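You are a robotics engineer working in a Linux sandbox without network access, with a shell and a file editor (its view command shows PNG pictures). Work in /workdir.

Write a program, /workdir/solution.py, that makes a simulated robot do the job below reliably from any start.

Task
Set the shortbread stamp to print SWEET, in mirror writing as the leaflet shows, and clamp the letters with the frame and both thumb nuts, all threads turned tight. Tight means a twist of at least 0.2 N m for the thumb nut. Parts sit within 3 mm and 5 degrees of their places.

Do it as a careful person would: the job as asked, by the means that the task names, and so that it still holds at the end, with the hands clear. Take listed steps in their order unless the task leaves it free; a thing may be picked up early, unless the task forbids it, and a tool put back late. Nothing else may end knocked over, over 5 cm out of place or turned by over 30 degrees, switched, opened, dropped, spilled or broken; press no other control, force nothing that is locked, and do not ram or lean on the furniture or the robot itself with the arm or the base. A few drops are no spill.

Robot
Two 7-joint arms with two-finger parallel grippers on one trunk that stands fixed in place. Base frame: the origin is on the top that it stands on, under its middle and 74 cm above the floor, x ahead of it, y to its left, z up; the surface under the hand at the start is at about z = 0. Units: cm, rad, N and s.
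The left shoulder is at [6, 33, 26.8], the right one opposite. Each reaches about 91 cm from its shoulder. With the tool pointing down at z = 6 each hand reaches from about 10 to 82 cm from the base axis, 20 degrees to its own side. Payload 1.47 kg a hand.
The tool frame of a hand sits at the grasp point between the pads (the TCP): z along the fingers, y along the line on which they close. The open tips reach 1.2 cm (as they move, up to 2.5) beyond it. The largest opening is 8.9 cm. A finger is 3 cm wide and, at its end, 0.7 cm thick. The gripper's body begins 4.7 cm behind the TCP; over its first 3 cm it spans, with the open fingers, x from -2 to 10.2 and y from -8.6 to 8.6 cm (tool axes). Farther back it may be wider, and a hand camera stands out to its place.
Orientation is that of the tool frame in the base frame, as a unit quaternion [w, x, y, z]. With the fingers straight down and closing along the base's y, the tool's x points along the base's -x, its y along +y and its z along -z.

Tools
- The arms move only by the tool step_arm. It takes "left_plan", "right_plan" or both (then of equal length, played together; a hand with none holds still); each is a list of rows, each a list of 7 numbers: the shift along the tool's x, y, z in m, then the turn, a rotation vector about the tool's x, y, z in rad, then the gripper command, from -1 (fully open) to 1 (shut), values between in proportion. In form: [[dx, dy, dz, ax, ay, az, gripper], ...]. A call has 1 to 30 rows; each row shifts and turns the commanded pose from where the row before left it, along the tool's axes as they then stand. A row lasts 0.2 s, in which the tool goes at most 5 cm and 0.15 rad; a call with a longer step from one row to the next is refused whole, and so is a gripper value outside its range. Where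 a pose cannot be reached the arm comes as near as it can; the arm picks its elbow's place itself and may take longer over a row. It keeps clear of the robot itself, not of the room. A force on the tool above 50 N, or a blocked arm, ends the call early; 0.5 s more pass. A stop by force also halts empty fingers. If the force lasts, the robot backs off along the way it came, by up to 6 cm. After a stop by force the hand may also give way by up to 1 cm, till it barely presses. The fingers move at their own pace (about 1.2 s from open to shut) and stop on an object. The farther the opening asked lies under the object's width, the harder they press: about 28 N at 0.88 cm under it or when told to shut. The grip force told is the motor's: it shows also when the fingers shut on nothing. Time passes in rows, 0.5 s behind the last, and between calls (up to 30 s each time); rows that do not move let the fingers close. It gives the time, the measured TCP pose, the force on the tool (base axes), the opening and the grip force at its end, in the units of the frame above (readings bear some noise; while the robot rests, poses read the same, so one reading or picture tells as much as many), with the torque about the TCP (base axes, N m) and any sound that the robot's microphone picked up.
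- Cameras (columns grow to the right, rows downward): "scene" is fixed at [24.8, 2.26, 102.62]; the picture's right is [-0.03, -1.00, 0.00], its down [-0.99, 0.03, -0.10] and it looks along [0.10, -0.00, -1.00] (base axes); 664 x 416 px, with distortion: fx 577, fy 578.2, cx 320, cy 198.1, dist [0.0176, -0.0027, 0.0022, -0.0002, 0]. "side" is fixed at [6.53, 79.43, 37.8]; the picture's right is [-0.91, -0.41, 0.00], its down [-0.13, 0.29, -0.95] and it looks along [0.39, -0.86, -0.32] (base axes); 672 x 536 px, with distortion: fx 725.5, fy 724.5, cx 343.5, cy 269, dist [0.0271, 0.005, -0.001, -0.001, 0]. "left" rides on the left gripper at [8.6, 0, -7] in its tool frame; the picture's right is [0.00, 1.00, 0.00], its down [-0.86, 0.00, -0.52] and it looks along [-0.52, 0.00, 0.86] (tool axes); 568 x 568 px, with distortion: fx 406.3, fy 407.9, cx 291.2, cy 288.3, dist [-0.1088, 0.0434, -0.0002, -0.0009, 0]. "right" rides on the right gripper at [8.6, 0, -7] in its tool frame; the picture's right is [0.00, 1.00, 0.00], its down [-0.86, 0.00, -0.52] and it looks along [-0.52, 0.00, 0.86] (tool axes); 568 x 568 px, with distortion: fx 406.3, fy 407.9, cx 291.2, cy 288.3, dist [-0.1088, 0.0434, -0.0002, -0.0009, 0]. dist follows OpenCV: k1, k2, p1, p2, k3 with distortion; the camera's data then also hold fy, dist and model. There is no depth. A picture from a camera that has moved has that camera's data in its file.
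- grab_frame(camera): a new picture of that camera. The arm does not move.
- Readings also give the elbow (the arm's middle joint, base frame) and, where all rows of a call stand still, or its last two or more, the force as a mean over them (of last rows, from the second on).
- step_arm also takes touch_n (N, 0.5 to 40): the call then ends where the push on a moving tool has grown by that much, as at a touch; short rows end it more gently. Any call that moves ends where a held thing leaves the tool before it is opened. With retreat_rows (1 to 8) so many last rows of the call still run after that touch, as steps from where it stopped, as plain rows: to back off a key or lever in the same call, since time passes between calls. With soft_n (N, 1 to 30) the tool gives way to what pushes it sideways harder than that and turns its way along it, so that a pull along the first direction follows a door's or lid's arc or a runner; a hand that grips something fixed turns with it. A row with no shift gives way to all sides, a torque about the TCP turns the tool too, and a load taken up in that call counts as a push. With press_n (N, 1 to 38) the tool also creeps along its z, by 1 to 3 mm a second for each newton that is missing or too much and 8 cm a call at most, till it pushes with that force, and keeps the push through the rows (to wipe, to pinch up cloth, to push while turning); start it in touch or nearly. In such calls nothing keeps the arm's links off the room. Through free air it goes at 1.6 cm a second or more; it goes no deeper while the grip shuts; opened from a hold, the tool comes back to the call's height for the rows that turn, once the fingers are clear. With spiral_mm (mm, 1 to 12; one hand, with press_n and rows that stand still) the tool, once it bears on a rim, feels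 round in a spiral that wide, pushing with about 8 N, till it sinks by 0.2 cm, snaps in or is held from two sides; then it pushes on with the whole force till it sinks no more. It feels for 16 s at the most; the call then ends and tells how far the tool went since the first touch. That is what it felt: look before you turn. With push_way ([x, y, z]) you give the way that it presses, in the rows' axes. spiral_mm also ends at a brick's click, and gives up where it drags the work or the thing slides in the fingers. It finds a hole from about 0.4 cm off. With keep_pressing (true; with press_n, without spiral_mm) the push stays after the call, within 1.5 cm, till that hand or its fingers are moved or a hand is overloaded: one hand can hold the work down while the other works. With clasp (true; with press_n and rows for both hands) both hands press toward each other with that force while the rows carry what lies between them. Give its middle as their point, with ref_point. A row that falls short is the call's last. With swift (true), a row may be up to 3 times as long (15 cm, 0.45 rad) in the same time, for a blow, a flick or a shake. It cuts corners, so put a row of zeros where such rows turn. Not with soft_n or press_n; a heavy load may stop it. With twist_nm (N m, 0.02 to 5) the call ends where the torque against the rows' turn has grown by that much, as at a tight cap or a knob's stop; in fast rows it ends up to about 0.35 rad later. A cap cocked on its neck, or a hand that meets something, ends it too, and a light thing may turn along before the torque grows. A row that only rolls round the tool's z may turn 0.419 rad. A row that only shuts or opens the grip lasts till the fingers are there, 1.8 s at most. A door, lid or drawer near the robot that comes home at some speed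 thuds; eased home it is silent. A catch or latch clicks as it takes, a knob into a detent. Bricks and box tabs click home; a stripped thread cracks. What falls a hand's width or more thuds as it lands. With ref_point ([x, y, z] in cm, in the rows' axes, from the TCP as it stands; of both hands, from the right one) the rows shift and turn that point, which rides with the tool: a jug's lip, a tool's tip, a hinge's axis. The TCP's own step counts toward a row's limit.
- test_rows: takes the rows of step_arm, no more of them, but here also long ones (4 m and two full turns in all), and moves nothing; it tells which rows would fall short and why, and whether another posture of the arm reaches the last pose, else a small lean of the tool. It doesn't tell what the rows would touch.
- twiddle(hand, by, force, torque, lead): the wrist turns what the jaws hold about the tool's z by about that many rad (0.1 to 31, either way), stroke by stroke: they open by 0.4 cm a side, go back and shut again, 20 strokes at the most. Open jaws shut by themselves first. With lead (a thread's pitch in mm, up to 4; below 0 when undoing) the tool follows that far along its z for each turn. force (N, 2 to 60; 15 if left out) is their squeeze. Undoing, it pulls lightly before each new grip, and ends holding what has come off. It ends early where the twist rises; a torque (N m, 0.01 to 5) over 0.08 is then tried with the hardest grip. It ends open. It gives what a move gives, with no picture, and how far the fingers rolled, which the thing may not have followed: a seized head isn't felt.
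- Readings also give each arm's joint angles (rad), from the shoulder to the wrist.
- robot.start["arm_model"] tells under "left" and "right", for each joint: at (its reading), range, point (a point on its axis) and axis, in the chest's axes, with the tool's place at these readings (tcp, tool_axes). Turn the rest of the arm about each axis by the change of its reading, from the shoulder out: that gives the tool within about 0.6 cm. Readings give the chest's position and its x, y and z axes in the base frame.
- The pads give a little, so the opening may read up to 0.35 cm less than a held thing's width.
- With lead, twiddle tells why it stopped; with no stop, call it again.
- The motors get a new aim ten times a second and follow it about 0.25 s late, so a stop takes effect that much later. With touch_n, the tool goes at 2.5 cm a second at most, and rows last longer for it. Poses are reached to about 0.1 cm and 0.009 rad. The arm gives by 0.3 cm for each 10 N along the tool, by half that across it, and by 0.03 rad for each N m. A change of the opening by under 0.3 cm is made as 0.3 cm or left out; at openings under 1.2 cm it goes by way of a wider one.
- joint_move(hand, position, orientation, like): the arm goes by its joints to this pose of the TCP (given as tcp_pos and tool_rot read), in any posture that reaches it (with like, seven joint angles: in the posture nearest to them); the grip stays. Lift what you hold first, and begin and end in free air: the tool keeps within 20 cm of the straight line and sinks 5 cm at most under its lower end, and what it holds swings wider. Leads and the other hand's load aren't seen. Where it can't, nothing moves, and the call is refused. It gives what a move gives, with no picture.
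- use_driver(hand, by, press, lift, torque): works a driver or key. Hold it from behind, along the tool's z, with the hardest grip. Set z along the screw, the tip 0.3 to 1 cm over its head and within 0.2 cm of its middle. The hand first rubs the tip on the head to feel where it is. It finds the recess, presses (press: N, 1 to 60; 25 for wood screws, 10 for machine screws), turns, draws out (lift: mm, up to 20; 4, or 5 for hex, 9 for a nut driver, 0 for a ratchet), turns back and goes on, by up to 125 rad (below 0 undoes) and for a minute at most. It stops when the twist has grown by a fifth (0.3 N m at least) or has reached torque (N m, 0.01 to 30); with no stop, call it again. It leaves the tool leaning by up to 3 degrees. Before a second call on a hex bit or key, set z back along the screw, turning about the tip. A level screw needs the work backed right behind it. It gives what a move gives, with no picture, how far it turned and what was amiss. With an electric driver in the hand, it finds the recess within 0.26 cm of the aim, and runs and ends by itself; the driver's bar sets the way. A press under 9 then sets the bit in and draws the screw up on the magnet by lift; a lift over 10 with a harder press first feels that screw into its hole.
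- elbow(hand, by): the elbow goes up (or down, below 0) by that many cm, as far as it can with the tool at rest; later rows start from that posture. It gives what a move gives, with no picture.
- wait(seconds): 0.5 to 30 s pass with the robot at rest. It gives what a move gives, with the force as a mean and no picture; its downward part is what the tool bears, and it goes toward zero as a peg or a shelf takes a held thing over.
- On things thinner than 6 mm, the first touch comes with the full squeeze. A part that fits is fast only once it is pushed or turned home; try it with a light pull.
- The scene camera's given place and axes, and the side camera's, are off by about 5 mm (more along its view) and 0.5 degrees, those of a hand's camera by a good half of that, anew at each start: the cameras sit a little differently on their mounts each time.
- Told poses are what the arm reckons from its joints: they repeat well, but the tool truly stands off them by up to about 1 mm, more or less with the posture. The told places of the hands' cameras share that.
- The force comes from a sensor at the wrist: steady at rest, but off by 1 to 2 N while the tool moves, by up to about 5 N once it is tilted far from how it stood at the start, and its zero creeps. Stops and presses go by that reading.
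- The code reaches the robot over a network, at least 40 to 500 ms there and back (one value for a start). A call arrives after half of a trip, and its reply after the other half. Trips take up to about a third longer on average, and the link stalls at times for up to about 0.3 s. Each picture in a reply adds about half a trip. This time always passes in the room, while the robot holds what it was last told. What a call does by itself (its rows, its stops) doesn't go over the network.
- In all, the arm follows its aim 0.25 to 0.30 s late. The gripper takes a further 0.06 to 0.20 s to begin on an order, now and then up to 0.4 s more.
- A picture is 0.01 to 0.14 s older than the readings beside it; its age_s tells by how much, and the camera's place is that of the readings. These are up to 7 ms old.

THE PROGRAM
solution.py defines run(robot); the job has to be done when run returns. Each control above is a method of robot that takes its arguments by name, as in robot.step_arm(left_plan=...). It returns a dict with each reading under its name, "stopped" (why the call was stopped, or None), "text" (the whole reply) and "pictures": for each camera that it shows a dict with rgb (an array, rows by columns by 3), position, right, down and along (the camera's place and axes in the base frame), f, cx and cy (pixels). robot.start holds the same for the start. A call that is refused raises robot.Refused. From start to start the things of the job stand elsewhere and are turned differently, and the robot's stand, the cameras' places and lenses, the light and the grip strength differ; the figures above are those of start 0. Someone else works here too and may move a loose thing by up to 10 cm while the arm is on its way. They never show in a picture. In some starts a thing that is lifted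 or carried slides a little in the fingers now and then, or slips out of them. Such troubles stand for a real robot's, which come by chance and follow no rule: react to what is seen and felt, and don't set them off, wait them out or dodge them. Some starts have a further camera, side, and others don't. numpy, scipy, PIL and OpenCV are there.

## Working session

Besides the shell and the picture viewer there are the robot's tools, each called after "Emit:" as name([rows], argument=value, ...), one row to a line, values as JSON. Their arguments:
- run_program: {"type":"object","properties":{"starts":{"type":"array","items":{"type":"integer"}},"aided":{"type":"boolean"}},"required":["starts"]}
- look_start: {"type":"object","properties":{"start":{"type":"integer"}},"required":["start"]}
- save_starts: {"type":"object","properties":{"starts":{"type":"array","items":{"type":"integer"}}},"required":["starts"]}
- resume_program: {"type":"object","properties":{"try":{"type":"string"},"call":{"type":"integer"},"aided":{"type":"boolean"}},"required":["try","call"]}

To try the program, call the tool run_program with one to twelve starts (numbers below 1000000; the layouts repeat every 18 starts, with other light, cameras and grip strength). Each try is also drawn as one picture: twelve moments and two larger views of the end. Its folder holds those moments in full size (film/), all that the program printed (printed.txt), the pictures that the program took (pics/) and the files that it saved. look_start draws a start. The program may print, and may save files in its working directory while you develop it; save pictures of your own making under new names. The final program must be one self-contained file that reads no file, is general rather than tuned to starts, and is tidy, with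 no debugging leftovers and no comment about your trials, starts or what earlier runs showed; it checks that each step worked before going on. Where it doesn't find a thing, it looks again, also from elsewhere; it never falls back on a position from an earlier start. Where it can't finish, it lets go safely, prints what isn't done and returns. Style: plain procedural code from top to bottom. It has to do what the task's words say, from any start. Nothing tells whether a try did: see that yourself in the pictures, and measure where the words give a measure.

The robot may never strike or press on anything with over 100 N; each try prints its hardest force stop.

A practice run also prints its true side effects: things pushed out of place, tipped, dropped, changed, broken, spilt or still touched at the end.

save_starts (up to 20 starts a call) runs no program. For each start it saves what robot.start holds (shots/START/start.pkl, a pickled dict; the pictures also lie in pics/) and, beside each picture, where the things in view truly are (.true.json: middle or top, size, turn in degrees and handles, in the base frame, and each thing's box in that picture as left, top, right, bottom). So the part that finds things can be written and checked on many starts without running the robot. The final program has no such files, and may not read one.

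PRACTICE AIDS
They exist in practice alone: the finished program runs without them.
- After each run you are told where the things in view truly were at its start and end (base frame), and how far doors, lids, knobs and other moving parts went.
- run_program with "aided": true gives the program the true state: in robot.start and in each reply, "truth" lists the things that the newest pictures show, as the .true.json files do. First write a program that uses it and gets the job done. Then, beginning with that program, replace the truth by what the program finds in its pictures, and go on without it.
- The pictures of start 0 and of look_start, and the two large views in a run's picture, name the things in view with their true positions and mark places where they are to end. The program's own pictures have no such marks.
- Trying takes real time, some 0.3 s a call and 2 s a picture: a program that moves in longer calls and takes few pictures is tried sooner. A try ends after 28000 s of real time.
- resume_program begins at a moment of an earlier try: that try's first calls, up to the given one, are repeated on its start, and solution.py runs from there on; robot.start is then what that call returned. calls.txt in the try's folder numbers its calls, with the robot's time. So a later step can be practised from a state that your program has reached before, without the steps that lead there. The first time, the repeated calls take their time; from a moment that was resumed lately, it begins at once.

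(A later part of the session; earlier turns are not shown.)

```bash
cd /workdir && cat src/p3_motion.py src/p4_finding.py
```

```text
# ------------------------------------------------------- reach and clearance

# The hand behind its fingers as balls (x, y, z, radius) in the tool frame.
HAND_BALLS = np.array([(0, -3, -7.3, 3.0), (0, 3, -7.3, 3.0), (0, -2, -11, 3.8), (0, 2, -11, 3.8),
                       (0, 0, -15, 4.7), (0, 0, -19, 5.5), (0, 0, -25, 5.5), (9.4, 0, -8.4, 2.4),
                       (6, 0, -11, 1.2), (-4.4, -1.2, -10.2, 2.5), (-4.4, 1.2, -10.2, 2.5)])
CUBE_EDGES = np.array([[*np.roll((share, a, b), roll), 1.0] for share in np.linspace(-1, 1, 9)
                       for a in (-1, 1) for b in (-1, 1) for roll in range(3)]).T
TABLE = np.array([box(300, 300, (-50, 0))])
TRUNK = box((-40, 8), 45, (-50, 100))


def hand_down(x, y, z, yaw, pitch=0.0):
    """A tool pose with the fingers down; at yaw 0 the camera is on the robot's side.

    A positive pitch swings the fingers toward the camera's side.
    """
    return shift(x, y, z) @ turn(z=yaw) @ FINGERS_DOWN @ turn(y=pitch)


def arm_chain(hand, joints):
    """The tool's pose and each joint's point and axis at these joint angles."""
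    model, chain = NOW["arms"][hand], NOW["chest"]
    points, axes = [], []
    for point, axis, angle in zip(model["point"], model["axis"], joints - np.array(model["at"])):
        points.append(carry(chain, point))
        axes.append(chain[:3, :3] @ axis)
        link = turn(*np.multiply(axis, angle))
        link[:3, 3] = point - link[:3, :3] @ point
        chain = chain @ link
    tool = shift(*model["tcp"])
    tool[:3, :3] = np.transpose(model["tool_axes"])
    return chain @ tool, np.array(points), np.array(axes)


def shoulder(hand):
    return carry(NOW["chest"], NOW["arms"][hand]["point"][0])


def posture(hand, goal):
    """Joint angles, elbow up, that put the tool at a pose; None if it is out of easy reach."""
    limits = np.array(NOW["arms"][hand]["range"]) + (0.08, -0.08)
    out = goal[:3, 3] - shoulder(hand)
    joints = np.array([np.arctan2(out[1], out[0]) * NOW["arms"][hand]["axis"][0][2],
                       0, 0, 2.2, 0, 0.94, 0])
    tool, _, axes = arm_chain(hand, joints)
    joints[6] = wrap(heading(goal) - heading(tool)) * np.sign(axes[6, 2])
    for _ in range(25):
        tool, points, axes = arm_chain(hand, joints)
        error = np.r_[(goal - tool)[:3, 3] / 30, tool[:3, :3] @ offset(tool, goal)[3:]]
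        if length(error) < 1e-3:
            easy = joints[3] > 0.7 and joints[5] > 0.25 and limits[6, 0] < joints[6] < limits[6, 1]
            return joints if easy else None
        jacobian = np.vstack([np.cross(axes, tool[:3, 3] - points).T / 30, axes.T])
        jacobian[:, 2] = 0
        step = jacobian.T @ np.linalg.solve(jacobian @ jacobian.T + 1e-4 * np.eye(6), error)
        joints += step / max(1, np.abs(step).max() / 0.4)
        joints = np.r_[np.clip(joints, *limits.T)[:6], wrap(joints[6])]
    return None


def solid_boxes(thing):
    """A thing's boxes in the base frame, with a tile's letter as one box."""
    boxes = BOXES[thing["kind"]]
    if thing["kind"] in STROKES:
        boxes = np.array([*boxes[:2], box(0.6, 0.7, (BODY_TOP, TILE_HALF))])
    return thing["pose"] @ boxes


def edge_points(boxes):
    return (boxes @ CUBE_EDGES)[:, :3].transpose(0, 2, 1).reshape(-1, 3)


def space_between(boxes, things):
    """The least distance between some boxes and any of these things, up to 6 cm."""
    points = edge_points(boxes)
    least = 6.0
    for thing in things:
        others = solid_boxes(thing)
        near = distances(others, points).min()
        if near < 6:
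            least = min(least, near, distances(boxes, edge_points(others)).min())
    return least


def furniture():
    """The boxes of what stands high behind the board."""
    return NOW["board"] @ np.vstack([LEAFLET, WALL])


def ground():
    return np.vstack([TABLE, NOW["board"] @ BOXES["board"]])


def rest_of_robot(hand):
    """The boxes that an arm leaves to the trunk and to the other arm."""
    x, y, _ = shoulder(OTHER[hand])
    return np.array([TRUNK, shift(x, y) @ box(15, 15, 100),
                     shift(0, y + 35 * np.sign(y)) @ box(45, 30, 100)])


def arm_space(hand, joints, leeway=0.0):
    """How far the arm and the hand's body stay from everything, less what is wanted.

    leeway is how far they may reach into the margin around the rest of the robot.
    """
    tool, points, _ = arm_chain(hand, joints)
    forearm = np.linspace(points[5], points[3], 6)
    centres = np.vstack([carry(tool, HAND_BALLS[:, :3]), forearm])
    radii = np.r_[HAND_BALLS[:, 3], np.full(len(forearm), 6.5)]
    low = np.vstack([ground()] + [solid_boxes(thing) for thing in NOW["things"]])
    return min((distances(low, centres) - radii).min() - 0.7,
               (distances(furniture(), centres) - radii).min() - 1.0,
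               (distances(rest_of_robot(hand), centres) - radii)[:len(HAND_BALLS) + 1].min() + leeway)


def finger_space(tool, gap, but=()):
    """How far the fingers stay from all things but some; the ground may come very near."""
    boxes = tool @ finger_boxes(gap)
    points = edge_points(boxes)
    beside = np.vstack([points + (0.2 * np.cos(a), 0.2 * np.sin(a), 0) for a in angles(4)])
    if distances(ground(), beside[beside[:, 2] < points[:, 2].min() + 2.5]).min() < 0.1:
        return -1.0
    return min(space_between(boxes, all_but(*but)), distances(furniture(), points).min() - 0.5)


def much_alike(first, second):
    between = offset(first, second)
    return length(between[:3]) < 3 and length(between[3:]) < 0.15


def feasible(hand, tool):
    """Whether a hand can take a pose, and has not just failed to get to one like it."""
    if any(much_alike(tool, barred) for barred in NOW["barred"][hand]):
        return False
    joints = posture(hand, tool)
    return joints is not None and arm_space(hand, joints, min(NOW["failures"], 4)) > 0


def all_but(*some):
    return [thing for thing in NOW["things"] if not any(thing is one for one in some)]


def name_of(kind):
    return f"{kind} tile" if kind in STROKES else kind


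def things_of(kind):
    return [thing for thing in NOW["things"] if thing["kind"] == kind]


# -------------------------------------------------------------------- moving

WIDEST = 8.88
BODY_ROWS = 25  # the gripper's body may show in so many rows at the foot of a picture


def reading(hand, name):
    return np.array(NOW["reply"][f"{hand}_{name}"])


def tool_pose(hand):
    w, x, y, z = reading(hand, "tool_rot")
    pose = shift(*reading(hand, "tcp_pos"))
    pose[:3, :3] = Rotation.from_quat((x, y, z, w)).as_matrix()
    return pose


def settle():
    NOW["reply"] = NOW["robot"].wait(seconds=0.5)


def check_load(hand):
    """Raise a setback if what the hand held has left its fingers."""
    held = NOW["held"][hand]
    if held and ("left the tool" in NOW["reply"]["text"]
                 or reading(hand, "finger_gap") < held["width"] - 0.6):
        NOW["held"][hand] = None
        NOW["aim"][hand] = tool_pose(hand)
        raise Setback(f"the {name_of(held['kind'])} slipped out of the fingers")


def play(hand, steps, **options):
    """Run rows, each given as the six numbers of a nudge. Tells whether they ran to their end."""
    order = 1 - 2 * max(NOW["gap"][hand], 0) / WIDEST
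    rows = [[*np.multiply(step, (0.01, 0.01, 0.01, 1, 1, 1)).tolist(), float(order)] for step in steps]
    NOW["reply"] = NOW["robot"].step_arm(**{f"{hand}_plan": rows}, **options)
    NOW["aim"][hand] = tool_pose(hand)
    check_load(hand)
    return not NOW["reply"]["stopped"] and "out of reach" not in NOW["reply"]["text"]


def glide(hand, goal, stride=1.5, **options):
    """Move the tool straight to a pose, stride cm a row. Tells whether it got there."""
    start = NOW["aim"][hand]
    way = offset(start, goal)
    count = int(max(1, np.ceil(length(way[:3]) / stride), np.ceil(length(way[3:]) / 0.12)))
    path = [start @ nudge(way * index / count) for index in range(count + 1)]
    steps = [offset(here, there) for here, there in zip(path, path[1:])]
    for first in range(0, count, 30):
        if not play(hand, steps[first:first + 30], **options):
            return False
    NOW["aim"][hand] = goal
    return True


def grip(hand, gap):
    """Open or shut the fingers; gives the opening that they came to."""
    if gap != NOW["gap"][hand]:
        NOW["gap"][hand] = gap
        glide(hand, NOW["aim"][hand])
    return float(reading(hand, "finger_gap"))


def upward(tool):
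    """The way out from between things: up, but in the plane of the fingers."""
    way = (0, 0, 1) - tool[2, 1] * tool[:3, 1]
    return way / length(way)


def raised(tool, by):
    return shift(*by * upward(tool)) @ tool


def load_boxes(hand, tool):
    """The boxes of the fingers and of what they hold, with the tool at a pose."""
    boxes = finger_boxes(max(NOW["gap"][hand], float(reading(hand, "finger_gap"))))
    held = NOW["held"][hand]
    return tool @ (boxes if held is None else np.vstack([boxes, solid_boxes(held)]))


def move_joints(hand, goal, joints):
    """Go to a pose by the joints. Tells whether the arm got there."""
    x, y, z, w = Rotation.from_matrix(goal[:3, :3]).as_quat().tolist()
    try:
        NOW["reply"] = NOW["robot"].joint_move(hand=hand, position=goal[:3, 3].tolist(),
                                               orientation=[w, x, y, z], like=joints.tolist())
    except NOW["robot"].Refused:
        return False
    check_load(hand)
    miss = offset(goal, tool_pose(hand))
    there = length(miss[:3]) < 0.3 and length(miss[3:]) < 0.02
    NOW["aim"][hand] = goal if there else tool_pose(hand)
    return there


def swing(hand, goal, last):
    """Go by the joints at once or, where that is refused, in four parts. Tells whether the arm got there."""
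    for parts in (1, 4):
        stops = np.linspace(reading(hand, "joint angles"), last, parts + 1)[1:-1]
        if (all(move_joints(hand, arm_chain(hand, joints)[0], joints) for joints in stops)
                and move_joints(hand, goal, last)):
            return True
    return False


def swing_is_clear(hand, first, last):
    """Whether arm, fingers and load pass over everything between two postures."""
    low = np.vstack([ground()] + [solid_boxes(thing) for thing in NOW["things"]])
    spaces = []
    for joints in np.linspace(first, last, 3 + int(np.abs(last - first).max() / 0.12)):
        points = edge_points(load_boxes(hand, arm_chain(hand, joints)[0]))
        if distances(low, points).min() < 0.9 or points[:, 2].min() < 5.5:
            return False
        spaces.append(min(arm_space(hand, joints, 5), distances(furniture(), points).min() - 1.0))
    return spaces[-1] > 0 and min(spaces) > min(spaces[0], spaces[-1], 1.5) - 0.3


def way_out(hand, tool, level, drawn_back):
    """Two poses: one that lifts fingers and load to a level, and one that may draw back from the leaflet."""
    lifted = raised(tool, max(0, level - corners(load_boxes(hand, tool))[..., 2].min()))
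    back = drawn_back * max(0, 3 + carry(inverse(NOW["board"]), lifted[:3, 3])[1])
    return [lifted, shift(*-back * NOW["board"][:3, 1]) @ lifted]


def follow(hand, poses, **options):
    """Glide through some poses. Tells whether the tool got to the last."""
    return all(np.allclose(NOW["aim"][hand], pose, atol=0.004) or glide(hand, pose, **options)
               for pose in poses)


def cross_over(hand, goal):
    """Bring the tool up and, by the joints, across to above a pose. Tells whether it got there."""
    start = NOW["aim"][hand]
    for level, drawn_back in ((6.5, False), (8, False), (7, True), (10, False), (13, False),
                              (13, True), (17, False), (22, True), (28, False)):
        leaving, coming = (way_out(hand, end, level, drawn_back) for end in (start, goal))
        first, last, above = (posture(hand, pose) for pose in (leaving[-1], coming[-1], coming[0]))
        if last is None or above is None or not (first is None or swing_is_clear(hand, first, last)):
            continue
        # The arm picks its elbow's place itself, so the swing is checked again from how it stands.
        if (follow(hand, leaving) and swing_is_clear(hand, reading(hand, "joint angles"), last)
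                and swing(hand, coming[-1], last)):
            return follow(hand, coming[:1])
    return False


def travel(hand, goal):
    """Bring the tool to a pose: up, across and down."""
    start = NOW["aim"][hand]
    near = length((goal - start)[:2, 3]) < 2.5 and length(offset(start, goal)[3:]) < 0.3
    detour = hand_down(32, 0.3 * shoulder(hand)[1], 22, 0)
    above = near or cross_over(hand, goal) or (cross_over(hand, detour) and cross_over(hand, goal))
    if not (above and follow(hand, [goal], touch_n=8)):
        NOW["barred"][hand].append(goal)
        raise Setback(f"the {hand} hand finds no free way")


def park(hand):
    """Put a hand out of the other's way, beside its own shoulder."""
    x, y, _ = shoulder(hand)
    travel(hand, hand_down(x + 20, y + 19 * np.sign(y), 28, 1.2 * np.sign(y), 0.3))


def refine_mount(hand, picture):
    """Learn from a picture of the open fingers how the camera sits, unless that is well known."""
    if NOW["mount fit"][hand] < 0.93 and NOW["gap"][hand] == WIDEST:
        mount, share = calibrate(picture, NOW["told mount"][hand], float(reading(hand, "finger_gap")))
        if share > NOW["mount fit"][hand]:
            NOW["mount"][hand], NOW["mount fit"][hand] = mount, share


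def hand_view(hand, picture):
    """The view of a hand's picture; the picture's axes tell the tool's turn most finely."""
    tool = told_pose(picture) @ inverse(NOW["told mount"][hand])
    tool[:3, 3] = reading(hand, "tcp_pos")
    view = make_view(picture, tool @ NOW["mount"][hand], NOW["cast"][hand])
    view["tool"] = tool
    view["free"] = 1 - covered(view, tool @ finger_boxes(float(reading(hand, "finger_gap"))), 2)
    view["free"][-BODY_ROWS:] = 0
    return view


def look(hand):
    """A view from a hand's camera, taken at rest."""
    settle()
    check_load(hand)
    picture = NOW["robot"].grab_frame(camera=hand)["pictures"][hand]
    refine_mount(hand, picture)
    return hand_view(hand, picture)


# ------------------------------------------------------------------- finding

MAP_STEP = 0.25
MAP = np.stack(np.meshgrid(np.arange(0, 85, MAP_STEP), np.arange(-85, 85, MAP_STEP)), axis=-1)


def edge_map(views, images, z):
    """The direction of edges at height z as seen from above, as doubled angles."""
    total, count = np.zeros(MAP.shape, np.float32), np.full(MAP.shape[:2], 0.01, np.float32)
    for view, image in zip(views, images):
        pixels = project(view, np.dstack([MAP, np.full(count.shape, z)]))
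        seen = cv2.erode(read(view["free"], pixels), np.ones((5, 5)))
        flat = np.atleast_3d(read(cv2.GaussianBlur(image, (0, 0), 0.8), pixels))
        dy, dx = np.gradient(flat, axis=(0, 1))
        doubled = np.dstack([(dy * dy - dx * dx).sum(axis=2), -2 * (dx * dy).sum(axis=2)])
        total += doubled * (seen / (length(doubled) + 0.015))[..., None]
< truncated lines 361-450 >
...f(kind)[0]
    best, most = None, 0.5 * len(edges)
    for z in (3.2, 2.4) if kind == "block" else (2.5, 1.0, 4.5):
        for pose in likely_places(edge_map(views, images, z), edges, z, 3):
            points = carry(pose, edges[:, :3])
            view = max(views, key=lambda view: read(view["free"], project(view, points)).mean()
                       - 0.01 * length((view["pose"] - pose)[:3, 3]))
            pose, _, good = fit_plate([view], kind, pose)
            in_the_open = distances(furniture(), pose[None, :3, 3]).min() > 1
            if good > most and in_the_open and colour_share(view, kind, pose) > 0.5:
                best, most = pose, good
        if most > 0.75 * len(edges):
            break
    return best


def colour_share(view, kind, pose):
    """How much of a plate's top shows its own colour: the frame is grey, the bare block wooden."""
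    framed = kind == "frame" or any(part["kind"] == "frame" for part in seated())
    pixels = project(view, carry(pose, rim(9.0, 1.75, 0, 0.5)[:, :3]))
    grey, wood = (read(view["masks"][name], pixels) for name in ("grey", "wood"))
    own, rival = (grey, wood) if framed else (wood, grey)
    free = read(view["free"], pixels)
    return (((own > 0.3) & (own > rival - 0.3)) * free).sum() / (free.sum() + 1)


def floor_under(points):
    """The height of the table or the board under each point."""
    on_board = (np.abs(carry(inverse(NOW["board"]), points)[..., :2]) < (33, 8)).all(axis=-1)
    return on_board * BOARD_TOP


def floors_near(*points):
    """The heights of what a small thing near one of these points may rest on."""
    floors = set()
    for point in points:
        sunken = [block["pose"][2, 3] - POCKET_DEPTH for block in things_of("block")
                  if over(block, point, -1.0)]
        floors.update(sunken or floor_under(point + ring(1.5, 0, 8)[:, :3]))
        floors.update(plate["pose"][2, 3] for plate in things_of("block") + things_of("frame")
                      if over(plate, point, 1.0))
    return sorted(floors)


def nearest(things, point):
    return min(things, key=lambda thing: length(thing["pose"][:3, 3] - point))


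def clashes(thing):
    """Whether a tile or nut would be where another one is known to be."""
    return any(length((other["pose"] - thing["pose"])[:3, 3]) < 1.2
               for other in NOW["things"] if other["kind"] in COLOUR)


def small_things():
    return [thing for thing in NOW["things"] if thing["kind"] in COLOUR and "seat" not in thing]


def in_plain_view(view, point, but=None):
    """Whether a small thing at this point would be seen whole."""
    points = point + ring(1.9, 0, 12)[:, :3] @ view["pose"][:3, :3].T
    if read(view["free"], project(view, points)).min() < 0.99:
        return False
    return not any(hidden(solid_boxes(other), view["pose"][:3, 3], point[None] + (0, 0, 0.6))[0]
                   for other in all_but(but) + in_hands())


def still_there(view, thing):
    """Whether a view shows the thing's colour at its place."""
    patch = cut_out(view, COLOUR[thing["kind"]], thing["pose"][:3, 3], ())
    body = coloured_part(patch, thing["kind"], thing["pose"]) * patch["counts"]
    return (body * patch["mask"]).sum() >= 0.4 * body.sum()


def unexplained(view, known):
    """Colour and middle pixel of the patches that no known thing accounts for, largest first."""
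    scale = view["focal"][0] / view["pose"][2, 3]
    open_to = view["free"]
    for thing in known:
        if thing["kind"] in COLOUR:
            open_to = open_to * (1 - covered(view, solid_boxes(thing), int(0.25 * scale)))
    patches = []
    for colour in sorted(set(COLOUR.values())):
        mask = cv2.morphologyEx(np.uint8(view["masks"][colour] * open_to > 0.6), cv2.MORPH_CLOSE,
                                np.ones((int(0.3 * scale) + 1,) * 2))
        _, _, stats, middles = cv2.connectedComponentsWithStats(mask)
        patches += [(area, colour, tuple(middle)) for area, middle
                    in zip(stats[1:, cv2.CC_STAT_AREA] / scale ** 2, middles[1:]) if 1.3 < area < 30]
    return [patch[1:] for patch in sorted(patches, reverse=True)[:15]]


def in_hands():
    return [dict(held, pose=tool_pose(hand) @ held["pose"])
            for hand, held in NOW["held"].items() if held]


def notice(view):
    """Forget the tiles and nuts that have gone from a view and take note of new ones."""
    for thing in small_things():
        if in_plain_view(view, thing["pose"][:3, 3], thing) and not still_there(view, thing):
            NOW["things"] = all_but(thing)
    known, masked = NOW["things"] + in_hands(), without_leaflet(view)
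    for colour, pixel in unexplained(masked, known):
        floors = floors_near(at_height(view, pixel, 2.0))
        point = at_height(view, pixel, floors[-1] + 1.0)
        if point[0] > 10 and in_plain_view(view, point):
            thing = identify([masked], colour, point, floors, known)
            if doubt(thing) < 0.5 and not clashes(thing):
                NOW["things"].append(thing)


def hands_for(point):
    """Both hands, the nearer one first."""
    return sorted(HANDS, key=lambda hand: length((shoulder(hand) - point)[:2]))


def look_at(point, distance, sides=(0,)):
    """Views from above a point, one for each sideways shift; none if no hand gets there."""
    swivel = 0.5 * np.sin(2.4 * NOW["setbacks"])
    yaws = (0, 0.4, -0.4, 0.8, -0.8, 1.6, -1.6)
    for far, pitch, hand, yaw in itertools.product((distance, distance + 4), (0.4, 0.0, -0.3),
                                                   hands_for(point), yaws):
        tools = [hand_down(*point, yaw + swivel, pitch) @ shift(0.39 * far - 8.6, side, 7 - 0.92 * far)
                 for side in sides]
        if all(feasible(hand, tool) and finger_space(tool, WIDEST) > 0.7 for tool in tools):
            park(OTHER[hand])
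            grip(hand, WIDEST)
            views = []
            for tool in tools:
                travel(hand, tool)
                views.append(look(hand))
            return views
    return []


def survey():
    """Look over the top and find the board and all the loose parts afresh."""
    rows = (41, 20, 62) if NOW["look wide"] else (41,)
    aside = 8 * np.sin(1.7 * NOW["setbacks"])
    views = [view for y in (46, 23, 0, -23, -46) for x in rows
             for view in look_at(np.array([x, y + aside, 0]), 40)]
    if not views:
        raise Setback("no hand gets over the top")
    if not NOW["board found"]:
        find_board(views)
        NOW["board found"] = True
    NOW["things"] = things_of("block") + seated() if seated() else []
    pose = None if things_of("frame") else find_plate(views, "frame")
    if pose is not None:
        NOW["things"].append({"kind": "frame", "pose": pose})
        if round_the_letters(views, pose):
            NOW["things"][-1]["seat"] = FRAME_SEAT
    pose = find_plate(views, "block")
    if pose is not None:
        if not seated():
            NOW["things"].append({"kind": "block"})
        set_pose(things_of("block")[0],
                 max((pose, pose @ turn(z=np.pi)), key=lambda twin: letters_seen(views, twin)))
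    for view in views:
        notice(view)


def letters_seen(views, pose):
    """The share of the seated tiles that shows where they would be with the block at a pose."""
    seen = expected = 0.0
    for view, part in itertools.product(views, seated()):
        if part["kind"] in STROKES:
            pixels = project(view, carry(pose @ part["seat"], rim(0.6, 0.7, 0.9, 0.3)[:, :3]))
            free = read(view["free"], pixels)
            seen += free @ read(view["masks"][COLOUR[part["kind"]]], pixels)
            expected += free.sum()
    return seen / (expected + 1)


def round_the_letters(views, pose):
    """Whether the frame, seen at this pose, lies flat on the block with the whole word in its window."""
    block = pose @ inverse(FRAME_SEAT)
    return (len(seated()) == len(WORD) and lean(pose) < 0.03 and come_to_rest("block", block) is not None
            and max(letters_seen(views, block @ turn(z=angle)) for angle in angles(2)) > 0.4)


def come_to_rest(kind, pose):
    """The pose of resting on the table or the board that a measured pose comes close to, if any."""
    for rest in RESTS if kind in STROKES else RESTS[:1]:
        between = pose @ inverse(rest)
        level = resting(kind, levelled(between) @ rest)
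        if lean(between) < 0.17 and abs(level[2, 3] - pose[2, 3]) < 0.4:
            return level
    return None


def resting(kind, pose):
    """The same pose, set down on the table or the board."""
    rounding = 0.04 if kind in STROKES else 0.0
    return shift(z=floor_under(pose[:3, 3]) + rounding - underside(kind, pose)) @ pose


def in_front_of(thing):
    """The boxes of all that may hide a thing, drawn a little large."""
    others = all_but(thing, *(seated() if thing["kind"] == "block" else ())) + in_hands()
    return [part @ np.diag([1.1, 1.1, 1.1, 1] if other["kind"] in COLOUR else np.ones(4))
            for other in others for part in solid_boxes(other)]


def track(views, plate):
    """Follow a small move of the block or the frame over its support. Tells whether it is seen."""
    edges, boxes = shape_of(plate["kind"])
    starts = [(0, 0)] + list(itertools.product((-0.8, -0.4, 0, 0.4, 0.8), repeat=2))
    fits = [fit_edges(views, edges, boxes, plate["pose"] @ shift(*start), (0.3, 0.3, 0.02, 1e-4, 1e-4, 0.04),
                      (10, 6, 4, 2, 2) if index else (5, 3, 2, 2), in_front_of(plate))
            for index, start in enumerate(starts)]
    pose, share, good = max(fits, key=lambda fit: fit[1] * fit[2] * (1.1 if fit is fits[0] else 1))
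    if share < 0.5 or good < 25:
        return False
    set_pose(plate, pose)
    return True


def track_small(view, thing):
    """Follow a small move of a tile or nut. Tells whether its colour or, in glare, its edges are seen."""
    kind, before = thing["kind"], thing["pose"]
    pose, coloured = before, still_there(view, thing)
    if coloured:
        patch = cut_out(view, COLOUR[kind], before[:3, 3], all_but(thing))
        pose = fit_colour([patch], kind, before, ON_THE_LEVEL[:2] if kind == "nut" else ON_THE_LEVEL)
    own_axes = before[:3, :3] ** 2
    slack = np.r_[(0.1, 0.1, 1e-3) @ own_axes, (1e-5, 1e-5, 1e-5 if kind == "nut" else 0.03) @ own_axes]
    finer, share, good = max((fit_edges([view], EDGES[kind], BOXES[kind], start, slack, (4, 3, 2, 2))
                              for start in (pose, before)), key=lambda fit: fit[2])
    sharp = share > 0.55 and good > 25
    thing["pose"] = finer if sharp else pose
    return (coloured or sharp) and length((thing["pose"] - before)[:3, 3]) < 0.6


def refit(views, plate):
    """Correct the pose of the block or the frame by close views. Tells whether it is seen."""
    pose, share, good = fit_plate(views, plate["kind"], plate["pose"], in_front_of(plate))
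    if share < 0.5 or good < 120:
        return False
    level = come_to_rest(plate["kind"], pose)
    set_pose(plate, pose if level is None or lean(pose) > 0.01 else level)
    return True


def inspect_plate(plate):
    """Look closely, from two sides, at the block or the frame. Gives the views."""
    views = look_at(plate["pose"][:3, 3], 27, (-5, 5))
    if not (views and refit(views, plate)):
        raise Setback(f"the {plate['kind']} is not where it was")
    return views


def make_out(views, colour, pixel, earlier):
    """The tile or nut that the first of some close views shows at a pixel."""
    floors = floors_near(at_height(views[0], pixel, 1.5), at_height(views[0], pixel, 4.5))
    points = [at_height(views[0], pixel, floor + 1.0) for floor in floors]
    point = max(points, key=lambda point: sum(
        read(view["masks"][colour], project(view, point + ring(0.9, 0, 12)[:, :3])).sum() for view in views))
    hints = [thing for thing in earlier if length((thing["pose"][:3, 3] - point)[:2]) < 1.3]
    thing = identify(views, colour, point, floors, NOW["things"], hints)
    if thing["kind"] == "nut":
        slack, level = (0.2, 0.2, 0.2, 0.15, 0.15, 1e-5), shift(*thing["pose"][:3, 3])
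        finer, share, _ = max((fit_edges(views, EDGES["nut"], BOXES["nut"], pose, slack, (6, 4, 3, 2, 2))
                               for pose in (thing["pose"], level)), key=lambda fit: fit[2])
        thing["pose"] = finer if share > 0.5 and lean(thing["pose"]) < 0.9 else thing["pose"]
    level = come_to_rest(thing["kind"], thing["pose"])
    thing["level"] = level is not None
    if thing["level"]:
        patches = [cut_out(view, colour, level[:3, 3], NOW["things"]) for view in views]
        thing["pose"] = fit_colour(patches, thing["kind"], level, ON_THE_LEVEL)
    if thing["kind"] == "nut":
        thing["pose"] = thing["pose"] @ turn(z=heading(NOW["board"]) - heading(thing["pose"]))
    return thing


def inspect(point):
    """Look closely, from two sides, around a point. Notes the tiles and nuts there afresh and gives them."""
    views = [without_leaflet(view) for view in look_at(point, 19, (-6, 6))]
    for block in things_of("block"):
        if views and over(block, point, 1.0) and not track(views, block):
            raise Setback("the block is not where it was")
    earlier = [thing for thing in small_things() if length((thing["pose"][:3, 3] - point)[:2]) < 5.5]
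    NOW["things"] = all_but(*earlier)
    earlier += [{"kind": kind, "pose": block["pose"] @ seat @ shift(z=0.5)}
                for block in things_of("block") for kind, seat in STEPS if kind == "nut"]
    found = []
    for order in (views, views[::-1]) if views else ():
        for colour, pixel in unexplained(order[0], NOW["things"]):
            near = length((at_height(order[0], pixel, point[2]) - point)[:2]) < 7
            if near and not any(covered(order[0], solid_boxes(thing), 0)[int(pixel[1]), int(pixel[0])]
                                for thing in found if COLOUR[thing["kind"]] == colour):
                thing = make_out(order, colour, pixel, earlier)
                if doubt(thing) < 0.5 and not clashes(thing):
                    found.append(thing)
                    NOW["things"].append(thing)
    for view in views:
        notice(view)
    return found


def find(kind, near):
    """The loose part of a kind that lies nearest to a point, after a close look at it."""
    for _ in range(5):
        loose = [thing for thing in things_of(kind) if "seat" not in thing]
        alike = [thing for thing in small_things()
                 if COLOUR[thing["kind"]] == COLOUR.get(kind) and "level" not in thing]
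        if not loose + alike:
            break
        thing = nearest(loose + alike, near)
        if kind not in COLOUR:
            inspect_plate(thing)
            return thing
        found = [one for one in inspect(thing["pose"][:3, 3]) if one["kind"] == kind]
        if found:
            return nearest(found, near)
    NOW["look wide"] = True
    raise Setback(f"no {name_of(kind)} is to be seen")
```

```bash
cd /workdir && cat src/p5_handling.py
```

```text
# ------------------------------------------------------ taking and putting down
# A grasp is a dict: the thing's kind, its pose in the tool frame and its width.

OPENING = 1.0   # how much wider than a thing the fingers open
SQUEEZE = 1.0   # how much narrower they are told to shut
HOVER = 3.5     # the height of the last look before going down
NUT_WIDTH = 2.55
BODY_WIDTH = 1.8
STUD_WIDTH = 0.6


def straight_grasp(kind, width, x, depth):
    """From straight above, with the thing's origin at x and the tips that deep under it."""
    return {"kind": kind, "pose": shift(x, 0, finger_reach(width) - depth) @ FINGERS_DOWN, "width": width}


def mounting_grasps(kind):
    """The grasps with which a part can be put on the block.

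    A tile is held off the fingers' middle, so that they miss its seated neighbour.
    """
    if kind == "frame":
        return [straight_grasp(kind, 4.4, x, depth) for x in (0, 2, -2, 3, -3) for depth in (0.65, 0.36)]
    if kind == "nut":
        return [straight_grasp(kind, NUT_WIDTH, 0, 0.3)]
    return [straight_grasp(kind, BODY_WIDTH, x, 0.15) for x in (-0.8, 0.8)]


def twins(kind):
    """The turns about its own axis after which a part looks the same."""
    count = {"nut": 12, "S": 2, "frame": 2, "block": 2}.get(kind, 1)
    return [turn(z=angle) for angle in angles(count)]


def best_first(options):
    """Pairs of merit and choice, sorted, less those that are ruled out."""
    return sorted((option for option in options if option[0] > -np.inf), key=lambda option: -option[0])


def tool_for(pose, grasp):
    return pose @ inverse(grasp["pose"])


def room_for(thing, pose, grasp):
    """The fingers' distance from all else as they come down and shut, with the thing at a pose."""
    tool = tool_for(pose, grasp)
    shut = space_between(tool @ finger_boxes(grasp["width"]), all_but(thing)) + 0.15
    return min(shut, *(finger_space(raised(tool, up), grasp["width"] + OPENING, [thing]) for up in (0, 1.5)))


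def least_room():
    """The room that the fingers need; the more has failed, the less is asked for."""
    return max(0.12 - 0.06 * NOW["failures"], -0.2)


def reaches(hand, tool):
    return feasible(hand, tool) and feasible(hand, raised(tool, HOVER + 2))


def can_take(hand, tool):
    """Whether a hand gets to a grasp, and no grasp like it has failed twice."""
    return sum(much_alike(tool, missed) for missed in NOW["missed"]) < 2 and reaches(hand, tool)


def letting_go(pose, grasp):
    """The tool pose for letting go of a thing so that it comes to rest at this pose.

    A hand that would have to lean far sets it on its edge, from where it tips into place.
    """
    tool = tool_for(pose, grasp)
    if grasp["kind"] == "frame":
        tool = tool @ turn(x=np.clip(np.arctan2(tool[2, 1], -tool[2, 2]), -0.9, 0.9))
    pitch = np.arctan2(tool[2, 0], -tool[2, 2])
    tool = tool @ turn(y=-np.sign(pitch) * np.clip(abs(pitch) - 0.7, 0, 0.3))
    tipped = tool @ grasp["pose"]
    sink = underside(grasp["kind"], tipped) - underside(grasp["kind"], pose)
    return shift(*(pose - tipped)[:2, 3], -sink) @ tool


def drop_of(grasp, rest):
    """How far a thing held so has to fall into a way of resting; infinite if it must not."""
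    kind = grasp["kind"]
    tool = letting_go(shift(z=-underside(kind, rest)) @ rest, grasp)
    drop = max(0, 0.15 - corners(tool @ finger_boxes(grasp["width"]))[..., 2].min(),
               0.9 - (carry(tool, HAND_BALLS[:, :3])[:, 2] - HAND_BALLS[:, 3]).min())
    return drop if abs(tool[2, 1]) < 0.3 and drop < (1.5 if kind == "nut" else 0.5) else np.inf


def pinches(kind):
    """The ways to pinch a tile or a nut.

    Each is a turn that sets y from finger to finger, the width, and the face's span along z.
    """
    if kind == "nut":
        return [(turn(z=angle), NUT_WIDTH, (-0.5, 0.5)) for angle in angles(12)]
    ways = [(np.eye(4), BODY_WIDTH, (-0.5, 1.0)), (turn(z=np.pi / 2), 1.6, (-0.5, 1.0)),
            (np.eye(4), 2.4, (-1.3, -0.7)), (turn(x=np.pi / 2), 2.7, (-0.6, 0.6))]
    return [(across @ turn(z=angle), width, span) for across, width, span in ways for angle in angles(2)]


def slanted_grasps(kind, lying, pinch, pitch):
    """The grasps of a tile or nut with one pinch and one pitch of the hand, each with its merit."""
    across, width, span = pinch
    pose = lying @ across
    half, aside = (0.3, 0.8) if kind == "nut" else (0.7, 1.2)
    face = np.array(list(itertools.product(np.linspace(-half, half, 7), [0], np.linspace(*span, 7))))
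    foot = np.array(list(itertools.product(np.linspace(-0.8, 0.8, 9), [0], (FOOT_TOP, -TILE_HALF))))
    middle = shift(*carry(pose, face.mean(axis=0)))
    middle[:3, 1:3] = np.c_[pose[:3, 1], -upward(pose)]
    middle[:3, 0] = np.cross(middle[:3, 1], middle[:3, 2])
    tip, floor, options = finger_reach(width), underside(kind, lying), []
    awkward = 0.2 * abs(pitch) + 0.5 * (kind != "nut" and width > BODY_WIDTH)
    for x, depth in itertools.product(np.linspace(-aside, aside, 13), np.linspace(-0.2, 0.7, 10)):
        tool = middle @ turn(y=pitch) @ shift(x, 0, depth - tip)
        on_pad, by_pad = (carry(inverse(tool) @ pose, points) for points in (face, foot))
        contact = ((np.abs(on_pad[:, 0]) < 1.5) & (on_pad[:, 2] < tip - 0.1)).mean()
        on_foot = ((np.abs(by_pad[:, 0]) < 1.7) & (by_pad[:, 2] < tip + 0.1)).any()
        lowest = carry(tool, [(-1.6, 0, tip), (1.6, 0, tip)])[:, 2].min()
        if contact > 0.2 and not (on_foot and width == BODY_WIDTH) and lowest > floor + 0.08:
            grasp = {"kind": kind, "pose": inverse(tool) @ lying, "width": width}
            options.append((min(contact, 0.65) - 0.06 * abs(x) - awkward, grasp))
    return options


def plate_grasps(kind, pose):
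    """Groups of grasps with their merits: across a plate, or across a bar beside the frame's window.

    The upper bar of a leaning frame can also be pinched askew, by a more upright hand.
    """
    # Each span is the middle and the width of what is pinched, how far along, and the skew.
    spans, depths = [(0, 5.0, 4.5, 0)], (1.7, 1.1)
    if kind == "frame":
        spans, depths = [(0, 4.4, 4.5, 0), (1.6, 1.2, 3, 0), (-1.6, 1.2, 3, 0)], (0.8, 0.36)
        slope = np.arctan2(pose[2, 1], pose[2, 2])
        spans += [(np.copysign(1.6, slope), 1.2, 3, skew) for skew in (slope / 2, slope) if abs(skew) > 0.2]
    groups = []
    for (y, across, far, skew), yaw in itertools.product(spans, angles(2)):
        # The section's lower top corner, seen from its middle along the fingers.
        _, half, corner = carry(turn(x=-abs(skew)), (0, across / 2, FRAME_HEIGHT / 2))
        for x in np.arange(-far, far + 1, 1.5):
            top = shift(x, y, -FRAME_HEIGHT / 2) @ turn(x=-skew) @ shift(z=corner) @ turn(z=yaw)
            merit = -0.08 * abs(x) - 0.2 * abs(y) - 0.4 * abs(skew)
            grasps = [straight_grasp(kind, 2 * half, 0, depth) for depth in depths]
            groups.append([(merit + 0.3 * depth, dict(grasp, pose=grasp["pose"] @ inverse(top)))
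                           for depth, grasp in zip(depths, grasps)])
    return groups


def any_grasps(thing, pose, rest):
    """From each direction, the best grasp that brings a thing from a pose to a way of resting."""
    kind = thing["kind"]
    if kind in COLOUR:
        groups = [slanted_grasps(kind, pose, pinch, pitch) for pinch in pinches(kind)
                  if abs((pose @ pinch[0])[2, 1]) < 0.5 and abs((rest @ pinch[0])[2, 1]) < 0.3
                  for pitch in (0, 0.4, -0.2, -0.38, -0.55)]
    else:
        groups = plate_grasps(kind, pose)
    best = []
    for group in groups:
        group = best_first((merit - 0.4 * drop_of(grasp, rest), grasp) for merit, grasp in group)
        group = group[::1 + len(group) // 15]
        rooms = [room_for(thing, pose, grasp) for _, grasp in group]
        best += best_first((merit + min(room, 0.45) - 0.3 * abs(tool_for(pose, grasp)[2, 1]), grasp)
                           for (merit, grasp), room in zip(group, rooms) if room > least_room())[:1]
    return [grasp for _, grasp in best_first(best)]


def firm_under(kind, pose):
    """Whether a thing at this pose would lie well on the board or well off it."""
    half = (2.5, 2.5) if kind in COLOUR else (9.0, 1.8)
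    return np.ptp(floor_under(carry(pose, rim(*half, 0, 0.8)[:, :3]))) == 0


def free_spots(thing):
    """Level poses on the board and in front of it with room for a thing, the handiest first."""
    kind, rated = thing["kind"], []
    middle = carry(NOW["board"], (0, -3, 0)) * (1, 0.7, 1)
    for x, y in itertools.product(range(-28, 29, 2), (1, -1, -3, -5, -12, -14, -16, -18)):
        pose = resting(kind, NOW["board"] @ shift(x, y))
        if pose[0, 3] < 25 or not firm_under(kind, pose):
            continue
        boxes = solid_boxes({"kind": kind, "pose": pose})
        room = min(space_between(boxes, all_but(thing)),
                   distances(NOW["board"] @ BOXES["board"][1:], edge_points(boxes)).min() + 1)
        way = length(pose[:3, 3] - middle) + 0.6 * length((pose - thing["pose"])[:3, 3])
        if room > 1.5:
            rated.append((way - 6 * min(room, 4.5), pose))
    spots = []
    for _, pose in sorted(rated, key=lambda option: option[0]):
        if all(length((pose - other)[:2, 3]) > 3 for other in spots):
            spots.append(pose)
    return spots[:20]


def landing(hand, thing, grasp, rest, spots, suits=None):
    """A pose at which a hand can put down what it holds so, in this way of resting; or None."""
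    kind, drop = thing["kind"], drop_of(grasp, rest)
    if drop == np.inf:
        return None
    for spot in spots:
        yaws = angles(12 if kind in COLOUR else 2)
        poses = [resting(kind, spot @ turn(z=yaw) @ rest) for yaw in yaws]
        for pose in sorted(poses, key=lambda pose: -tool_for(pose, grasp)[1, 1]):
            tool = shift(z=drop) @ letting_go(pose, grasp)
            if (reaches(hand, tool) and room_for(thing, tool @ grasp["pose"], grasp) > 0.4
                    and (suits is None or suits(pose))):
                return pose
    return None


def hover_over(hand, tool, gap):
    park(OTHER[hand])
    grip(hand, gap)
    travel(hand, raised(tool, HOVER))


def sight(hand, thing):
    """Take a last look at a thing from just above it and correct its place."""
    view = look(hand)
    if not (track_small(view, thing) if thing["kind"] in COLOUR else track([view], thing)):
        raise Setback(f"the {name_of(thing['kind'])} is not where it was")


def reach_round(hand, tool):
    """Lower the open fingers to a pose, feeling for anything in their way."""
    glide(hand, raised(tool, HOVER - 0.7), touch_n=4)
    if not glide(hand, tool, 0.25, touch_n=3) and length((tool_pose(hand) - tool)[:3, 3]) > 0.25:
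        raise Setback("the fingers met something on their way down")


def take(hand, thing, grasp):
    # A grasp counts as missed until the fingers have shut on the thing.
    NOW["missed"].append(tool_for(thing["pose"], grasp))
    hover_over(hand, NOW["missed"][-1], grasp["width"] + OPENING)
    sight(hand, thing)
    tool = tool_for(thing["pose"], grasp)
    reach_round(hand, tool)
    if abs(grip(hand, grasp["width"] - SQUEEZE) - grasp["width"] + 0.05) > 0.25:
        raise Setback(f"the fingers did not shut on the {name_of(thing['kind'])} as they should")
    NOW["missed"].pop()
    x, _, z = offset(tool_pose(hand), tool)[:3]
    NOW["held"][hand] = dict(grasp, pose=shift(x, 0, z) @ grasp["pose"])
    NOW["things"] = all_but(thing)
    glide(hand, raised(NOW["aim"][hand], HOVER), 0.7)


def check_hold(hand, view):
    """See how the held thing sits in the fingers now. Gives how far it has slid and swung."""
    held = NOW["held"][hand]
    kind, tool = held["kind"], view["tool"]
    pivot, own_axes = shift(*held["pose"][:3, 3]), held["pose"][:3, :3] ** 2
    slack = np.r_[(0.05, 0.02, 0.15) @ own_axes, (0.005, 0.03, 0.008) @ own_axes]
    rated = [(0.4, np.zeros(6))]
    for z, angle in itertools.product(np.linspace(-0.3, 0.75, 8), (-0.16, 0, 0.16)):
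        pose = tool @ shift(z=z) @ pivot @ turn(y=angle) @ inverse(pivot) @ held["pose"]
        pose, share, _ = fit_edges([view], EDGES[kind], BOXES[kind], pose,
                                   slack * (1 if kind in STROKES else 2), (6, 4, 3, 2, 2))
        slid = offset(tool @ held["pose"], pose)
        rated.append((share - 0.1 * length(slid[:3]) - 0.8 * length(slid[3:]), slid))
    slid = max(rated, key=lambda option: option[0])[1]
    held["pose"] = held["pose"] @ nudge(slid)
    return length(slid[:3]), length(slid[3:])


def release(hand, pose):
    """Open the fingers, rise clear and note that the thing now lies at this pose."""
    held, NOW["held"][hand] = NOW["held"][hand], None
    NOW["things"].append({"kind": held["kind"], "pose": pose})
    grip(hand, held["width"] + OPENING)
    glide(hand, raised(NOW["aim"][hand], HOVER), 0.7)


def put_down(hand, pose):
    """Set what a hand holds down at a pose, after a look whether the place is still free."""
    held = NOW["held"][hand]
    planned = letting_go(pose, held)
    travel(hand, shift(z=HOVER + 1.5) @ planned)
    view = look(hand)
    check_hold(hand, view)
    notice(view)
    if space_between(solid_boxes(dict(held, pose=pose)), NOW["things"]) < 0.5:
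        raise Setback("the free spot is taken")
    tool = letting_go(pose, held)
    if not feasible(hand, shift(z=0.3) @ tool):
        tool = planned
    clear = max(0.6, 0.5 + floor_under(pose[:3, 3]) - corners(load_boxes(hand, tool))[..., 2].min())
    if not glide(hand, shift(z=clear) @ tool, 0.4, touch_n=3):
        if (tool_pose(hand) - tool)[2, 3] > clear + 0.4 + 0.7 * NOW["failures"]:
            raise Setback("something is in the way on the free spot")
    else:
        glide(hand, shift(z=-0.6) @ tool, 0.1, touch_n=2.5)
    release(hand, pose)


def way_to_rest(thing, pose, rest, spots, suits=None):
    """A hand, a grasp and a landing that bring a thing from a pose to a way of resting; or None."""
    grasps = [(hand, grasp) for grasp in any_grasps(thing, pose, rest) for hand in hands_for(pose[:3, 3])
              if can_take(hand, tool_for(pose, grasp))]
    for hand, grasp in grasps[:24]:
        goal = landing(hand, thing, grasp, rest, spots, suits)
        if goal is not None:
            return hand, grasp, goal
    return None


def ways_clear(thing):
    """The level shifts that would draw a thing away from what is near it, the best first."""
    others = all_but(thing, *(seated() if thing["kind"] == "block" else ()))
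    rated = []
    for angle in angles(12):
        spaces = []
        for far in (1.5, 3, 4.5):
            move = shift(far * np.cos(angle), far * np.sin(angle))
            boxes = shift(z=0.5) @ move @ solid_boxes(thing)
            points = edge_points(boxes)
            space = min(space_between(boxes, others), distances(furniture(), points).min())
            spaces.append(space if distances(ground(), points).min() > 0 else -1)
        if min(spaces) > -0.3 and min(spaces[1:]) > 0:
            rated.append((sum(spaces) + 3 * firm_under(thing["kind"], move @ thing["pose"]), move))
    return [move for _, move in best_first(rated)]


def draw_clear(thing, tight_spot):
    """Slide a thing to where there is more room. Tells whether a hand could try that.

    The block is drawn by the stud next to the tight spot, anything else by the shut
    finger tips resting on it.
    """
    pose = thing["pose"]
    if thing["kind"] == "block":
        gap = STUD_WIDTH + OPENING
        stud = np.copysign(STUD_X, carry(inverse(pose), tight_spot)[0])
        tips = [pose @ hand_down(x, y, 0.3, yaw) for x in (stud, -stud)
                for y in (0, -1, 1) for yaw in (-np.pi / 2, np.pi / 2)]
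    else:
        gap = 0
        top = corners(solid_boxes(thing))[..., 2].max()
        tips = [hand_down(*pose[:2, 3], top - 0.3, heading(pose) + yaw) @ turn(x=tilt)
                for tilt in (0, 0.45, -0.45) for yaw in (*angles(2), *angles(24))]
    tools = [tip @ shift(z=-finger_reach(gap)) for tip in tips]
    tools = [tool for tool in tools if finger_space(tool, gap, [thing]) > least_room()]
    for move, tool, hand in itertools.product(ways_clear(thing)[:3], tools, hands_for(pose[:3, 3])):
        if can_take(hand, tool) and reaches(hand, move @ tool):
            NOW["missed"].append(tool)
            hover_over(hand, tool, gap)
            glide(hand, raised(tool, -2), 0.2, touch_n=2.5)
            grip(hand, 0)
            glide(hand, move @ NOW["aim"][hand], 0.2, press_n=3, soft_n=10)
            NOW["aim"][hand] = tool_pose(hand)
            return True
    return False


def make_room(thing):
    """Part a thing from what hems it in.

    A block beside it gives way where the thing cannot, and first where the frame leans steeply on it.
    """
    kind, pose = thing["kind"], thing["pose"]
    order = [thing]
    if kind != "block" and underside(kind, pose) < floor_under(pose[:3, 3]) + 1.2:
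        order += [block for block in things_of("block") if space_between(solid_boxes(thing), [block]) < 2.5]
    if (kind == "frame" and lean(pose) > 0.45) != (len(NOW["missed"]) % 3 == 2):
        order.reverse()
    for one in order:
        if draw_clear(one, pose[:3, 3]):
            return


def relay(thing, suits=None):
    """Put a thing on a free spot: upright and to suit, else upright, else ready to be stood up."""
    pose, spots, upright = thing["pose"], free_spots(thing), RESTS[0]
    way = way_to_rest(thing, pose, upright, spots, suits) or way_to_rest(thing, pose, upright, spots)
    for rest in RESTS[1:5] if thing["kind"] in COLOUR else ():
        way = way or way_to_rest(thing, pose, rest, spots[:4],
                                 lambda lying: way_to_rest(thing, lying, upright, spots))
    if way is None:
        make_room(thing)
        raise Setback(f"the fingers cannot get at the {name_of(thing['kind'])}")
    hand, grasp, goal = way
    take(hand, thing, grasp)
    put_down(hand, goal)


def put_aside(hand):
    """Put what a hand holds on a free spot."""
    thing = in_hands()[0]
    spots = free_spots(thing)[NOW["failures"] // 2:]
    for rest in RESTS:
        pose = landing(hand, thing, NOW["held"][hand], rest, spots)
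        if pose is not None:
            put_down(hand, pose)
            return
    raise Setback(f"there is no room to put the {name_of(thing['kind'])} down")
```

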